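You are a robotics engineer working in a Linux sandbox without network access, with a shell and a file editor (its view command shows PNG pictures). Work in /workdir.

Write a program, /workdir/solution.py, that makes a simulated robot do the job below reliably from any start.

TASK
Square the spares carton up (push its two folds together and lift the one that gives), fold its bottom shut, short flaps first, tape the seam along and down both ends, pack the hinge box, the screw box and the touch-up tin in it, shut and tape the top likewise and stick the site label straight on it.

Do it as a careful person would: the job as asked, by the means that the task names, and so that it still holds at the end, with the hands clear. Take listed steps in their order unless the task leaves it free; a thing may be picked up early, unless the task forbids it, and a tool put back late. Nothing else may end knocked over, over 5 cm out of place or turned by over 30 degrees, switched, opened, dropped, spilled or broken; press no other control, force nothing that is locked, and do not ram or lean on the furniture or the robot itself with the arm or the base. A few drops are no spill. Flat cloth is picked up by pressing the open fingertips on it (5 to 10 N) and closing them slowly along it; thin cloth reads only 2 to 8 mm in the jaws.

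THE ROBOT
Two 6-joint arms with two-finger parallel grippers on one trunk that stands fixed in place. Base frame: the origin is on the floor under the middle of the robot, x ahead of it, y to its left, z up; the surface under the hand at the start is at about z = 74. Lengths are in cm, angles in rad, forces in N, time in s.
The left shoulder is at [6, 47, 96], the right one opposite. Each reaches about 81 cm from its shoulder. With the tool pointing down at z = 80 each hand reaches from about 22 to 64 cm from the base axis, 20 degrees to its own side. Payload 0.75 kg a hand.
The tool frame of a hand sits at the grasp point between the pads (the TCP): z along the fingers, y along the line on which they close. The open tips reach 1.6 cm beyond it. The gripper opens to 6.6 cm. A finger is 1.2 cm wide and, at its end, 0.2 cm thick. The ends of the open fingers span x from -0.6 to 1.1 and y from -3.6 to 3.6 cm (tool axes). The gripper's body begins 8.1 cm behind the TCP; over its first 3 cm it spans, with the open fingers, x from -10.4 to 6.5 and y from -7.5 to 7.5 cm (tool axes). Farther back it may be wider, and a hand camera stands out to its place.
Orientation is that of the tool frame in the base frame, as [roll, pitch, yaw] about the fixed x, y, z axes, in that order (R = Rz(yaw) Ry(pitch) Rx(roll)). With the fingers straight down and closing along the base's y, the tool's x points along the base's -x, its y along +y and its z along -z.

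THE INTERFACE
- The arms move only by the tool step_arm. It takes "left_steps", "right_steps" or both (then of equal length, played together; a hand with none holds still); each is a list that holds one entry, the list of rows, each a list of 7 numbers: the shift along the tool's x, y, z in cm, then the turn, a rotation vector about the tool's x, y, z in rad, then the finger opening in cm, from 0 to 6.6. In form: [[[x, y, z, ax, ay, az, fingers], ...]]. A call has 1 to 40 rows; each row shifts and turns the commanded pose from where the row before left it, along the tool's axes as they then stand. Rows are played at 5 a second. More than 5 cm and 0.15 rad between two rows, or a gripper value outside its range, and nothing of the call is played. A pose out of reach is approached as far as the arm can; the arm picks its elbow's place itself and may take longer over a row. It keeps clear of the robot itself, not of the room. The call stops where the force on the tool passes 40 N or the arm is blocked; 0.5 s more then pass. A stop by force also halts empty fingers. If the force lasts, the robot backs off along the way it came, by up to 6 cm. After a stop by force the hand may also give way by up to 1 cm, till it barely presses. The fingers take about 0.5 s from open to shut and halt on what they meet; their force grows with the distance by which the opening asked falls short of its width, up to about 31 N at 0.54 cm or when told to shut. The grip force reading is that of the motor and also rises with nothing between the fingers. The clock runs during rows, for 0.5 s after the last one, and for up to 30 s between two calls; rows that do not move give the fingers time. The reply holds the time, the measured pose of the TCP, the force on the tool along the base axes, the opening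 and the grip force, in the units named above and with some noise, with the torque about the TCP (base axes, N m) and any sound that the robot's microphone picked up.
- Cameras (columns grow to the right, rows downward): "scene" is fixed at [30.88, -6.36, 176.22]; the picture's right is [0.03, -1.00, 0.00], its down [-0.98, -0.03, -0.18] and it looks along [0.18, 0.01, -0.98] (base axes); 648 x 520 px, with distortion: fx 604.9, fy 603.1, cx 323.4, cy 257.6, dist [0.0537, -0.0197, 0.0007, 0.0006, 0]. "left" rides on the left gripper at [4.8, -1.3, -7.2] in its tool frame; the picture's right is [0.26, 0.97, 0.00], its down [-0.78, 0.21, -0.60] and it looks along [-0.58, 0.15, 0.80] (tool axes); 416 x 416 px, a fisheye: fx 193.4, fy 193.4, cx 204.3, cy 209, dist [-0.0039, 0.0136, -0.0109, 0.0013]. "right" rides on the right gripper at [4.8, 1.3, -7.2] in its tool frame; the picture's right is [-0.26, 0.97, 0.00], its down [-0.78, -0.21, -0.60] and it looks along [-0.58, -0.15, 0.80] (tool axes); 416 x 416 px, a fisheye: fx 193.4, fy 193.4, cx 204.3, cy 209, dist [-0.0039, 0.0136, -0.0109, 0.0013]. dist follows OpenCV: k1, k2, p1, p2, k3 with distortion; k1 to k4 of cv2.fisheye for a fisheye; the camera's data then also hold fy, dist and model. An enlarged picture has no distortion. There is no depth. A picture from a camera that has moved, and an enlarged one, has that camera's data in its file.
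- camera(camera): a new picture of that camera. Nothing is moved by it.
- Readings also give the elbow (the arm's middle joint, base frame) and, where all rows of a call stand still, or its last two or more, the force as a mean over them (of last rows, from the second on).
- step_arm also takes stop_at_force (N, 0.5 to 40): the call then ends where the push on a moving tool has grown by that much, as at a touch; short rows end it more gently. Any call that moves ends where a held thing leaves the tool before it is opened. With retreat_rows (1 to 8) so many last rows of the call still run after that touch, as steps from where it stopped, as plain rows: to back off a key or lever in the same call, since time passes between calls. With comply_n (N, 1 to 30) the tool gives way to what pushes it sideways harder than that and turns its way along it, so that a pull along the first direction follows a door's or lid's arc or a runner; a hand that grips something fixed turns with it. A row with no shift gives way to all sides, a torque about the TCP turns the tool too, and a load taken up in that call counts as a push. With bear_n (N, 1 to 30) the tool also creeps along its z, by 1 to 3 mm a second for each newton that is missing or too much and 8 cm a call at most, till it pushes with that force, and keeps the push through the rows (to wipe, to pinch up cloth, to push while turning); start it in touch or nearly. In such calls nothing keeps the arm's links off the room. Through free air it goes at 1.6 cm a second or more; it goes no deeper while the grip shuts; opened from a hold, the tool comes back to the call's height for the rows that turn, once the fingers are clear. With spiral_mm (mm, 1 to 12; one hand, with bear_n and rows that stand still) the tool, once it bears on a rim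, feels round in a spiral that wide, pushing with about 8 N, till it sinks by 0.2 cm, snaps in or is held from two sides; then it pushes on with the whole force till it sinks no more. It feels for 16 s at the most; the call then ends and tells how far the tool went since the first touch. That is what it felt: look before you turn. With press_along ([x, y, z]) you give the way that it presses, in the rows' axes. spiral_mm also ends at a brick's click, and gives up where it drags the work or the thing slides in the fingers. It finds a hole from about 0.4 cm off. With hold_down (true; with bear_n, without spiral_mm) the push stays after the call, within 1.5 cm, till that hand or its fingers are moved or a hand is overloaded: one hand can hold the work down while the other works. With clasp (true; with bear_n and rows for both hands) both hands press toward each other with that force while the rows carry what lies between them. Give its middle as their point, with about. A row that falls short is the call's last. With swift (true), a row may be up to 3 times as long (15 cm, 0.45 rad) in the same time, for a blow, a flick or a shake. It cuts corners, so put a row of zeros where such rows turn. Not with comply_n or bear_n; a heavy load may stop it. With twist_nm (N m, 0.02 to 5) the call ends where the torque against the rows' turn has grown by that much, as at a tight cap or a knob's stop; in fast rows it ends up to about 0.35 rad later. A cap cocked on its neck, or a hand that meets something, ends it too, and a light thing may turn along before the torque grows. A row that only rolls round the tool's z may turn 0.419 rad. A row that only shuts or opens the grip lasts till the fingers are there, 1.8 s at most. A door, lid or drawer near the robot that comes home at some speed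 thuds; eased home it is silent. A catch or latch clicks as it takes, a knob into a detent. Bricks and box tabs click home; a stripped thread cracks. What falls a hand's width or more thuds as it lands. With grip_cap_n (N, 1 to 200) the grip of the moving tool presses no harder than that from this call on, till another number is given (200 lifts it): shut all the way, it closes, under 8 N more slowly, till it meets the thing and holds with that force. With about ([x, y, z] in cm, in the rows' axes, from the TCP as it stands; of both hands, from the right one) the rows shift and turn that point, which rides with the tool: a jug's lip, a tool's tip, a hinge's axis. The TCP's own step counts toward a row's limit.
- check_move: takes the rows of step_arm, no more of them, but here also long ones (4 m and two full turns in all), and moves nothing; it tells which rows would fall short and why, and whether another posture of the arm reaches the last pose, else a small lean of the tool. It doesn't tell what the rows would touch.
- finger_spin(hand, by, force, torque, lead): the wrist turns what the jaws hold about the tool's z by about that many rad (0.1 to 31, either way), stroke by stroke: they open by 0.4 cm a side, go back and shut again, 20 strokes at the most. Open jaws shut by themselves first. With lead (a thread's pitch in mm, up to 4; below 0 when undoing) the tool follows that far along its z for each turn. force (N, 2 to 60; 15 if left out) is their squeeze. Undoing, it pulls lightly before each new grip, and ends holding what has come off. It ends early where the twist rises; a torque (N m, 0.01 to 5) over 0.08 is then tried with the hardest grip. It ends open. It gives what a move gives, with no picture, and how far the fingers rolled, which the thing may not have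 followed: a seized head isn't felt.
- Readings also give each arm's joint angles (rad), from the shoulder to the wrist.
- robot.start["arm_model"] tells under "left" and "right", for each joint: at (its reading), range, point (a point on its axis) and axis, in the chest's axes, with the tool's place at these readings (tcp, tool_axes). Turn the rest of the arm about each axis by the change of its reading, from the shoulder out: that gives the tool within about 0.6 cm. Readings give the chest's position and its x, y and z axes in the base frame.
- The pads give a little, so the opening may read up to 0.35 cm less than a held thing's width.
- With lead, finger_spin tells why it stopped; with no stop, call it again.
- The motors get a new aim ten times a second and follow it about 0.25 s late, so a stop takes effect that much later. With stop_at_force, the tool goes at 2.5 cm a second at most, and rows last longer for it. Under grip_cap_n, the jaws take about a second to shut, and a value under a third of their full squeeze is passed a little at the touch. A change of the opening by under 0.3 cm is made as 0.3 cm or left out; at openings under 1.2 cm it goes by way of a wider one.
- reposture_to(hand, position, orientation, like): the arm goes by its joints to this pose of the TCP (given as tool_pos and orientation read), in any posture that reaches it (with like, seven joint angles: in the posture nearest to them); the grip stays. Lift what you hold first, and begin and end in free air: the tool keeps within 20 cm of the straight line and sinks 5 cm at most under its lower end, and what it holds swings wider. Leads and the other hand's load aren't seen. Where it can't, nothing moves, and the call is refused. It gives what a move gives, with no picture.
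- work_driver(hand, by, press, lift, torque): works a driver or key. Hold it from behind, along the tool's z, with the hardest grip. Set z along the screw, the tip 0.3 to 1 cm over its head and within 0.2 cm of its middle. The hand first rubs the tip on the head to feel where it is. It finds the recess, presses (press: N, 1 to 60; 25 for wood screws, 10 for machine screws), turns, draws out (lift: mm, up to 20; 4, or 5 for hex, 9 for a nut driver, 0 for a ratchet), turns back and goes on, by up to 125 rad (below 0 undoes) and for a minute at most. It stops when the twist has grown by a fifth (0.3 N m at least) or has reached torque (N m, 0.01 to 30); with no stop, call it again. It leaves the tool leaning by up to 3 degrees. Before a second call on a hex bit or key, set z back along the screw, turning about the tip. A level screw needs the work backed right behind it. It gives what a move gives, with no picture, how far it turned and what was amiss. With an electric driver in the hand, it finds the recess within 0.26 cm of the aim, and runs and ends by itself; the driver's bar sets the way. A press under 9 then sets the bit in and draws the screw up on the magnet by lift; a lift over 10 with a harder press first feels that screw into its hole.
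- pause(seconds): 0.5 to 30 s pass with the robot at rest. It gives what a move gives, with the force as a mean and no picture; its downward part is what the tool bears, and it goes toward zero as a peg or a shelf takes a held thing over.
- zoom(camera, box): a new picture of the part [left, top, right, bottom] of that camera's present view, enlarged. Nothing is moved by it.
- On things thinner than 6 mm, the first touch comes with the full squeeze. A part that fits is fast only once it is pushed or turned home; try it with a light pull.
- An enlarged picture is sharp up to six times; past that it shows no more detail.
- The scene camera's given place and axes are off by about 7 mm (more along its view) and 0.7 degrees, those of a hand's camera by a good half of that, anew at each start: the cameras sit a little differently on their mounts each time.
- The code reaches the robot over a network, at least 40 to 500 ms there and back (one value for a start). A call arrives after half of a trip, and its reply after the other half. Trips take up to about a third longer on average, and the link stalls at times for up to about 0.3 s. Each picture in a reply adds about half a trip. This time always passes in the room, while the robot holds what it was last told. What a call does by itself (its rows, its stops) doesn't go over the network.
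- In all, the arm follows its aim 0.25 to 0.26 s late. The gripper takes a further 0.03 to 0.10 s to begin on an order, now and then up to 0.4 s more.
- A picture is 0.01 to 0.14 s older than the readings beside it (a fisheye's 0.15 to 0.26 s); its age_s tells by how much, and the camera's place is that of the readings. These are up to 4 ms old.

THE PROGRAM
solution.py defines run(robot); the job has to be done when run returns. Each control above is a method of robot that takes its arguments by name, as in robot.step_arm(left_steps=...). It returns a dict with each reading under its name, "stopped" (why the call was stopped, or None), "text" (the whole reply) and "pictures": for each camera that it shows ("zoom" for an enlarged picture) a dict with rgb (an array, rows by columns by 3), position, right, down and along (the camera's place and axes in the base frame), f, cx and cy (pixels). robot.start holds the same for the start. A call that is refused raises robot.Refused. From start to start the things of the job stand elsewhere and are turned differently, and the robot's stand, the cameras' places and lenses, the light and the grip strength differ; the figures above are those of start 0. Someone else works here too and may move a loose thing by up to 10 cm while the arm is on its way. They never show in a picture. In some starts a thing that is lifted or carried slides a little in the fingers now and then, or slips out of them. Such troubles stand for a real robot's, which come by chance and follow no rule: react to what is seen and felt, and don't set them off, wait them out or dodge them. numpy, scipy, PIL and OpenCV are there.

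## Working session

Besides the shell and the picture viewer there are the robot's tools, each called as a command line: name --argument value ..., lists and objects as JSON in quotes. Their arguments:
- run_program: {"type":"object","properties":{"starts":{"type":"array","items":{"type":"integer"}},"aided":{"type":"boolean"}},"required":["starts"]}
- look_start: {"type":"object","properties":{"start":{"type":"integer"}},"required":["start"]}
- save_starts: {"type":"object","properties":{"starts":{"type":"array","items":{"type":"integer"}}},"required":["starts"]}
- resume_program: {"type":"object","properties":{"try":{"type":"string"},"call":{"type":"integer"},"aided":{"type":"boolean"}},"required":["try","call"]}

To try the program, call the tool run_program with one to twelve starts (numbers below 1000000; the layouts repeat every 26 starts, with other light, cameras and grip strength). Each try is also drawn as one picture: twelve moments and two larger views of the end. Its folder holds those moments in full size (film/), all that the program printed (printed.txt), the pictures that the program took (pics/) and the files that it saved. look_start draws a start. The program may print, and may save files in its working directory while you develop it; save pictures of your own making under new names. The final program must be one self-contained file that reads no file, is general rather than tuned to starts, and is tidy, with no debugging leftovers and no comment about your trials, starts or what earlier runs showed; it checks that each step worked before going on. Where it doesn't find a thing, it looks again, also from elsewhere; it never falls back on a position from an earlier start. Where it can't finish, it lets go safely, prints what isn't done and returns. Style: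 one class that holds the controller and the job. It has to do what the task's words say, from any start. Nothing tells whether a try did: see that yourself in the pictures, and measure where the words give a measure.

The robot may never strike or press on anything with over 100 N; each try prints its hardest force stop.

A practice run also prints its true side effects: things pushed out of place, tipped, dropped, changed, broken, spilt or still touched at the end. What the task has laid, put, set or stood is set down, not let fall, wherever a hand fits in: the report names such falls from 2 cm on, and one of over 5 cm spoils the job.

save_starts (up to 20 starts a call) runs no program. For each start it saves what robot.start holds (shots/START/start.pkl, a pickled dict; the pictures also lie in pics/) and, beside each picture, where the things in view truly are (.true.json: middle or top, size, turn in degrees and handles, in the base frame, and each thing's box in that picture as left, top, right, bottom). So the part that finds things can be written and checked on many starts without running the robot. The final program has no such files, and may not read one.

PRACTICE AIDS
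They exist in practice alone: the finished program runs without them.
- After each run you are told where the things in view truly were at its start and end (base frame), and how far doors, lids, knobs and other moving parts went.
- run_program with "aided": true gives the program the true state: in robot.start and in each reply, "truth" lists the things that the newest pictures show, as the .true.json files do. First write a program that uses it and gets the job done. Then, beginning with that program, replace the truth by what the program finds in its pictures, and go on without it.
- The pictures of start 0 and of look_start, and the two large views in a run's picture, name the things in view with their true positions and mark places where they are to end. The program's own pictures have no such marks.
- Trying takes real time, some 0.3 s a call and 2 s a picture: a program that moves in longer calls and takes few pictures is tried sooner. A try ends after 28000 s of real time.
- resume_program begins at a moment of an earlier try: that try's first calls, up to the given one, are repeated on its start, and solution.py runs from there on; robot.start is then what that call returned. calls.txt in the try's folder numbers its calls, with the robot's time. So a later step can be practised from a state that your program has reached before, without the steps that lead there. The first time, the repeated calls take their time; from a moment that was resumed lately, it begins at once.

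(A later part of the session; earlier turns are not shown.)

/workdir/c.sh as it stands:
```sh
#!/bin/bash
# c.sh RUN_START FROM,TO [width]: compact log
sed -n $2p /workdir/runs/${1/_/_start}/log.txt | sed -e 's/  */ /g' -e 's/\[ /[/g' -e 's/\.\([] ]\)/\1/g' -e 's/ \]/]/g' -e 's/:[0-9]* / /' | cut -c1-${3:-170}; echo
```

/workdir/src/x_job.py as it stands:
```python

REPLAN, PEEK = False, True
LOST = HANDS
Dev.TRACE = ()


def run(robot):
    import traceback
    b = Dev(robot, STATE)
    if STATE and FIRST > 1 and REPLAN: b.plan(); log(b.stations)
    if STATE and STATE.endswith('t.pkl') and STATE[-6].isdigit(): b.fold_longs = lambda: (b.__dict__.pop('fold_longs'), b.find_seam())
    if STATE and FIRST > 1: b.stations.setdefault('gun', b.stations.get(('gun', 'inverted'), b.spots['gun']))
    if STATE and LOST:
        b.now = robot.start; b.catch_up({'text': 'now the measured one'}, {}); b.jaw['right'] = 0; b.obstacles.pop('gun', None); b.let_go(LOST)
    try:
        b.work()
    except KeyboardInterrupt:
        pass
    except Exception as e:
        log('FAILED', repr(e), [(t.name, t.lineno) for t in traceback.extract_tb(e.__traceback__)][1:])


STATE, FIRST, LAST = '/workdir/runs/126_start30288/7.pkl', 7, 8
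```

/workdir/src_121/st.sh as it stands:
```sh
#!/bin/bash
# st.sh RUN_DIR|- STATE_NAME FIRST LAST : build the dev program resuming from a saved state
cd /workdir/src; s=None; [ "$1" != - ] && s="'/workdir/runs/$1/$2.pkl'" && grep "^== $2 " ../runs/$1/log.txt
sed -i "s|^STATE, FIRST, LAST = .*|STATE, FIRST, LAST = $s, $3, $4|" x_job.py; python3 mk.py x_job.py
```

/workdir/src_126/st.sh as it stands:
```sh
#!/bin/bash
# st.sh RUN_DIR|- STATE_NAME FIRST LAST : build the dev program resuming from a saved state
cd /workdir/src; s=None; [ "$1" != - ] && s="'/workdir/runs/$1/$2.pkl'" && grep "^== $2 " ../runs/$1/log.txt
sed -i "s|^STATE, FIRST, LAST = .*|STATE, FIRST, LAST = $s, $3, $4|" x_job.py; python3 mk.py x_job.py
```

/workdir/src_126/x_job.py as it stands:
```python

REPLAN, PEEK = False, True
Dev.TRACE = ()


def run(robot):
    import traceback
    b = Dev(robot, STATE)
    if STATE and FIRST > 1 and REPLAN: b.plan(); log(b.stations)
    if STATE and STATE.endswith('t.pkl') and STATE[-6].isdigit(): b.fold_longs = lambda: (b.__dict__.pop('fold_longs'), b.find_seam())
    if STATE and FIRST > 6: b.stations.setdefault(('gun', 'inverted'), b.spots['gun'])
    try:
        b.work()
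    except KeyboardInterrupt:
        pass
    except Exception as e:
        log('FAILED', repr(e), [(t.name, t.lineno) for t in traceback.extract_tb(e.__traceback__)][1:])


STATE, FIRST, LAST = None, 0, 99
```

```bash
cd /workdir; ./c.sh 128_30288 1,110 170 | grep -v "lay_tape\|NOTE.*rip\|confirm\|seam\|cell .* 0 0 0 rip\|let_go\| T "
```

```text
 find gun FAILED share [0 0.16] [60.5 -47.8 -7.6] true [62.2 -66.3 54]
[383] locate R p[54.5 -47.5 109.4] e[0.1 0.2 0.1] F[-8 1 -5] w3.01
 find gun share [0 0.94] [62.1 -66.6 53.7] true [62.2 -66.3 54]
#### 7 check_tape t=772 cpu=2 mem=155
[385] lay_gun_aside R p[31.3 -41.8 111.2] e[0 -0.1 -0.2] F[3 -0 3] w3.01
 find gun share [0.7 0.7] [62.2 -66.7 51.7] true [62.2 -66.3 54]
 tight set_gun_right r5gun#3=-2.0 r6gun#21=-8.0
[388] set_gun_right R p[60.6 -72.1 86.2] e[0.2 -0.3 -0.1] F[-10 7 0] w5.5
[389] set_gun_right R p[60.4 -71.6 82.3] e[-0 0.2 0] F[1 -1 2] w5.5
 find gun share [0.94] [61.9 -66.8 53.2] true [62.2 -66.3 54]
[391] set_gun_right R p[60.4 -71.7 86.7] e[0.2 0.2 0.4] F[0 -1 -4] w5.5
[392] set_gun_right R p[60.1 -71.9 82] e[-0.1 0 -0.3] F[0 -0 2] w5.5
[393] set_gun_right R p[60.3 -72 76.4] e[0.1 -0.1 0.1] F[-6 3 3] w5.5
[394] set_gun_right R p[60.9 -71.3 76.2] e[0.3 0.1 -0.1] F[3 -2 1] w5.5
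[395] set_gun_right R p[60.9 -71.3 76.2] e[0.3 0.1 -0.1] F[-1 1 0] w2.19
[396] set_gun_right R p[60.8 -71.3 76.2] e[0.2 0.1 -0.3] F[10 -6 -4] w2.19
[397] set_gun_right R p[54.5 -50.5 76.4] e[-0.3 -0 -0.1] F[6 -3 -8] w2.18
[398] set_gun_right R p[54.5 -50.5 76.3] e[-0.2 -0 -0] F[-7 -0 8] w2.18
[399] set_gun_right R p[54.5 -50.5 76.3] e[-0.2 -0 -0] F[-1 0 -0] w4.48
[400] set_gun_right R p[54.7 -50.5 86.6] e[0 0 0.3] F[0 0 -4] w4.48
[401] set_gun_right R p[31.3 -41.5 111.6] e[0 0.2 0.2] F[4 0 2] w4.48
 find gun share [0.96] [57.7 -47.1 25.3] true [57.9 -46.8 25]
 tight set_gun_right r3gun#4=-0.1 r5gun#7=-2.0 r6gun#21=-8.7 r7gun#8=-1.5
[404] set_gun_right R p[53.6 -50.9 85.7] e[-0.3 -0 -0.6] F[-6 0 1] w5.47
[405] set_gun_right R p[53.8 -50.9 82.2] e[0 -0.1 -0.1] F[0 0 2] w5.47
 find gun share [0.65 0.49] [57.4 -47.1 25] true [57.9 -46.8 25]
 tight set_gun_right r3gun#4=-0.1 r5gun#2=-2.0 r6gun#21=-8.7 r7gun#8=-1.5
[407] set_gun_right R p[53.5 -50.9 86.8] e[0 -0.1 0.5] F[0 -1 -3] w5.47
[408] set_gun_right R p[53.4 -50.8 81.9] e[-0.1 0 -0.4] F[2 -1 2] w5.47
[409] set_gun_right R p[53.4 -50.8 76.1] e[-0.1 0.1 -0.2] F[1 -0 2] w5.47
[410] set_gun_right R p[54.2 -50.3 76.2] e[0 0.3 -0.1] F[-7 1 2] w5.47
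[411] set_gun_right R p[54.2 -50.3 76.2] e[0 0.3 -0.1] F[-3 -0 3] w2.18
[412] set_gun_right R p[54.2 -50.3 76.3] e[-0 0.3 -0.2] F[0 0 -4] w2.18
[413] set_gun_right R p[53.3 -48.1 76.3] e[-0.1 0.5 -0.2] F[8 -0 -6] w2.18
[414] set_gun_right R p[53.3 -48 76.2] e[-0.2 0.5 -0.1] F[-6 1 5] w2.18
[415] set_gun_right R p[53.2 -48 76] e[-0.3 0.5 -0.3] F[-6 -0 2] w4.46
[416] set_gun_right R p[53.5 -48.2 86.6] e[-0 0.3 0.3] F[0 0 -3] w4.46
[417] set_gun_right R p[31.4 -41.7 111.2] e[0.1 0 -0.2] F[4 1 1] w4.46
 find gun share [0.87] [57.9 -46.5 -2.8] true [58 -46.3 -3]
[420] taped L p[12.3 2.3 103.4] e[-0.4 -0 -0.4] F[-0 5 -1] w6.59
[421] taped R p[49.3 -14.8 103.3] e[-0.1 0.4 0.1] F[-9 -4 -2] w6.58
 find inverted share [0.86] [34 -3.5 176.8 91.1 90 90 90 90] true [34 -3.4 177 90.6 90 90 89.9 90.3]
 band left 12.2 110 105 101 w 0.6
 band right -12.2 63 30 -3 w 1.9
TROUBLE a stretch of the tape is missing []
[426] check_tape L p[31 42 110.7] e[-0.1 0 -0.3] F[4 -1 3] w6.59
[427] check_tape R p[31 -42 111.4] e[-0.2 -0.3 0.1] F[4 1 3] w6.58
[428] check_tape L p[29.9 6.8 97.9] e[0.3 0.2 -0.3] F[0 -1 3] w0.0
[429] check_tape L p[30.8 3.4 94.7] e[-0 -0 0.2] F[-3 4 1] w0.0
[430] check_tape L p[30.9 3.2 94.7] e[0 -0.2 0.1] F[1 0 18] w0.0
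[431] inspect R p[37.4 -8.6 109.3] e[-0.1 0.2 -0.2] F[-5 -6 -4] w6.58
 find inverted share [0.88] [34 -3.3 176.5 91.6 90 90 90 90] true [34 -3.4 177 90.6 90 90 89.9 90.3]
== 7t call 434 t 853
[435] tape L p[30.9 3.2 94.7] e[0 -0.2 0.1] F[3 -1 24] w0.0
[436] take_gun R p[54 -48.2 85.8] e[0.4 -0.1 -0.5] F[-1 0 1] w5.47
[437] take_gun R p[53.7 -47.9 82.5] e[0 0.1 0.2] F[1 -0 2] w5.47
 find gun share [0.76 0.73] [58.1 -46.6 -3] true [58 -46.3 -3]
[439] take_gun R p[53.9 -48 82.3] e[-0 0.2 -0] F[-7 0 1] w5.47
[440] take_gun R p[53.8 -48.1 76.4] e[-0.1 0.1 0.1] F[0 1 2] w5.47
[441] take_gun R p[54.5 -48.1 76.5] e[-0 0.1 0.2] F[-7 -0 2] w5.47
[442] take_gun R p[54.6 -48 76.5] e[0 0.1 0.2] F[-4 -0 4] w2.18
[443] take_gun R p[46.6 -48 90.4] e[-0.2 0.2 0.2] F[6 3 -9] w2.18 roller [-32.6 44.6 2.5] aim [-32.8 44.6 2.3] s-5
 slip [0.45 0.51 0.49 0.49 0.51 0.3] roller [0.39 0 -3.48] swing 9.1
 gun in hand (age 0) centre [0.2 0.3 0.8] handle [0.1 0.3 0.6] pivot -1.2
 style {'near' (0, 12), 'heel': 0, 'far': (115, 8)}
 tight tape r0strength=0.6 r1strength=-0.3 r2strength=-0.3 r3strength=-0.3 r4strength=-0.3 r5strength=-0.1 r27sing=0.4
TROUBLE the work is out of reach [('tape', 2098)]
 slip [0.4 0.45 0.45 0.43 0.45 0.29] roller [-0.54 0 0.04] swing -0.5
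 gun in hand (age 0) centre [1.4 0.3 -0.5] handle [1.5 0.3 1] pivot 9.0
[452] lay_gun_down R p[47.2 -48.1 90.2] e[-0 0.1 0] F[-5 -3 -1] w2.18 roller [-32.9 45.8 0.8] aim [-33 45.8 0.9] s0
[453] lay_gun_down R p[55.3 -48.6 77.2] e[0.4 -0.2 0.5] F[-5 -0 -0] w2.19 roller [-40.7 48.7 -14.5] aim [-40.3 48.4 -15.4] s-1
[454] lay_gun_down R p[55.3 -48.5 76.9] e[0.5 -0.1 0.5] F[-7 0 4] w2.19
[455] lay_gun_down R p[55.2 -48.5 76.7] e[0.3 -0.2 0.3] F[-5 0 2] w3.78
[456] lay_gun_down R p[54.8 -48.3 86.9] e[-0 0 0.5] F[1 -0 -3] w3.78
[458] inspect R p[37.4 -8.4 109.3] e[0 0.3 -0.2] F[-5 -6 -5] w6.58
 find inverted share [0.86] [33.9 -3.3 176.6 91.2 90 90 90 90] true [34 -3.4 177 90.6 90 90 89.8 90.3]
[462] tape L p[30.9 3.2 94.7] e[0 -0.2 0.1] F[4 -2 26] w0.0
[463] take_gun R p[53.7 -48.2 85.9] e[0.1 -0.1 -0.4] F[1 0 2] w5.47
[464] take_gun R p[53.7 -48.1 82.4] e[0.1 0.1 0.1] F[1 -0 2] w5.47
 find gun share [0.83] [59.3 -47.3 -8.5] true [59.4 -47.1 -8]
[466] take_gun R p[54.9 -48.3 82.3] e[-0.1 0.2 0] F[-6 0 1] w5.47
[467] take_gun R p[55 -48.7 76.2] e[0 -0.3 -0.1] F[0 0 2] w5.47
[468] take_gun R p[55.7 -48.7 76.3] e[0.1 -0.2 0] F[-8 1 3] w5.47
[469] take_gun R p[55.8 -48.6 76.3] e[0.1 -0.1 0] F[-8 1 2] w2.18
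[470] take_gun R p[46.7 -48.5 90.3] e[-0 -0 0.1] F[6 2 -9] w2.18 roller [-32.9 46.2 1.1] aim [-32.9 46.2 0.9] s-0
 slip [0.61 0.6 0.6 0.61 0.28 0.19] roller [0.23 0 -0.73] swing 2.1
 gun in hand (age 0) centre [0.3 0.2 0.8] handle [0.2 0.3 0.5] pivot -1.4
 style {'near' (0, 0), 'heel': 0, 'far': (115, 8)}
 tight tape r0strength=0.6 r1strength=0.0 r2strength=0.1 r3strength=0.1 r4strength=0.1 r5strength=0.2
TROUBLE the work is out of reach [('tape', 2098)]
```

```bash
cd /workdir/src; sed -i "s/^LOST = .*/LOST = ()/" x_job.py; ./st.sh - - 0 99; cat dryall.sh; ./dryall.sh 2>&1 | tail -30 | cut -c1-200
```

```text
#!/bin/bash
cd /workdir/src; export OMP_NUM_THREADS=1; a=(); b=(); n=0
for i in ${@:-$(seq 0 25)}; do ((n++%2)) && b+=($i) || a+=($i); done
timeout 560 python3 dry.py ${a[@]} >/tmp/o1 2>&1 & timeout 560 python3 dry.py ${b[@]} >/tmp/o2 2>&1; wait
cat /tmp/o1 /tmp/o2 | awk '/^[0-9]+ [0-9]+ s cpu/{h=$1; n++; next} {if(h!=""){printf "\n%s:",h; h=""}; printf "%s",$0} END{print "\n" n " run"}' | sed -e 's/  */ /g' -e 's/tight //g' -e 's/:[0-9][0-9]* / /g' | cut -c1-${W:-300}

26 run
```

```bash
cd /workdir; cp -r src src_129; python3 -c "
import random
random.seed(129)
print([26*random.randint(100,30000)+l for l in (24,9,0,1,2,3,4,5,6,7,8,25)])
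print([26*random.randint(100,30000)+l for l in (10,11,12,13,14,15,16,17,18,19,20,21)])
print([26*random.randint(100,30000)+l for l in (22,23,24,25,0,2,4,6,8,12,13,19)])"; cat sum.sh
```

```text
[501954, 742127, 668850, 445927, 234158, 41941, 756058, 779953, 759440, 594523, 342350, 540097]
[194048, 283229, 739816, 701233, 200578, 97905, 605608, 469889, 133086, 118995, 580262, 673577]
[237038, 484923, 200302, 668615, 120510, 412778, 624524, 509840, 679596, 392456, 116857, 91149]
#!/bin/bash
# sum.sh RUN [pattern] : troubles per start
for d in /workdir/runs/$1_start*; do echo "=== $(basename $d) $(grep -c . $d/log.txt) lines, $(grep '^####' $d/log.txt | tail -1)"
awk '/^####/{st=$2" "$3} /TROUBLE|FAILED/{print NR": ["st"] "$0}' $d/log.txt | sed -e "s/(the readings are from after the stop); the commanded pose is now the measured one//" -e "s/a move ended early: //" -e "s/the force on the tool passed its limit at//" -e "s/[()']//g" -e "s/TROUBLE//" | cut -c1-${W:-190} | head -${N:-8}; done
```

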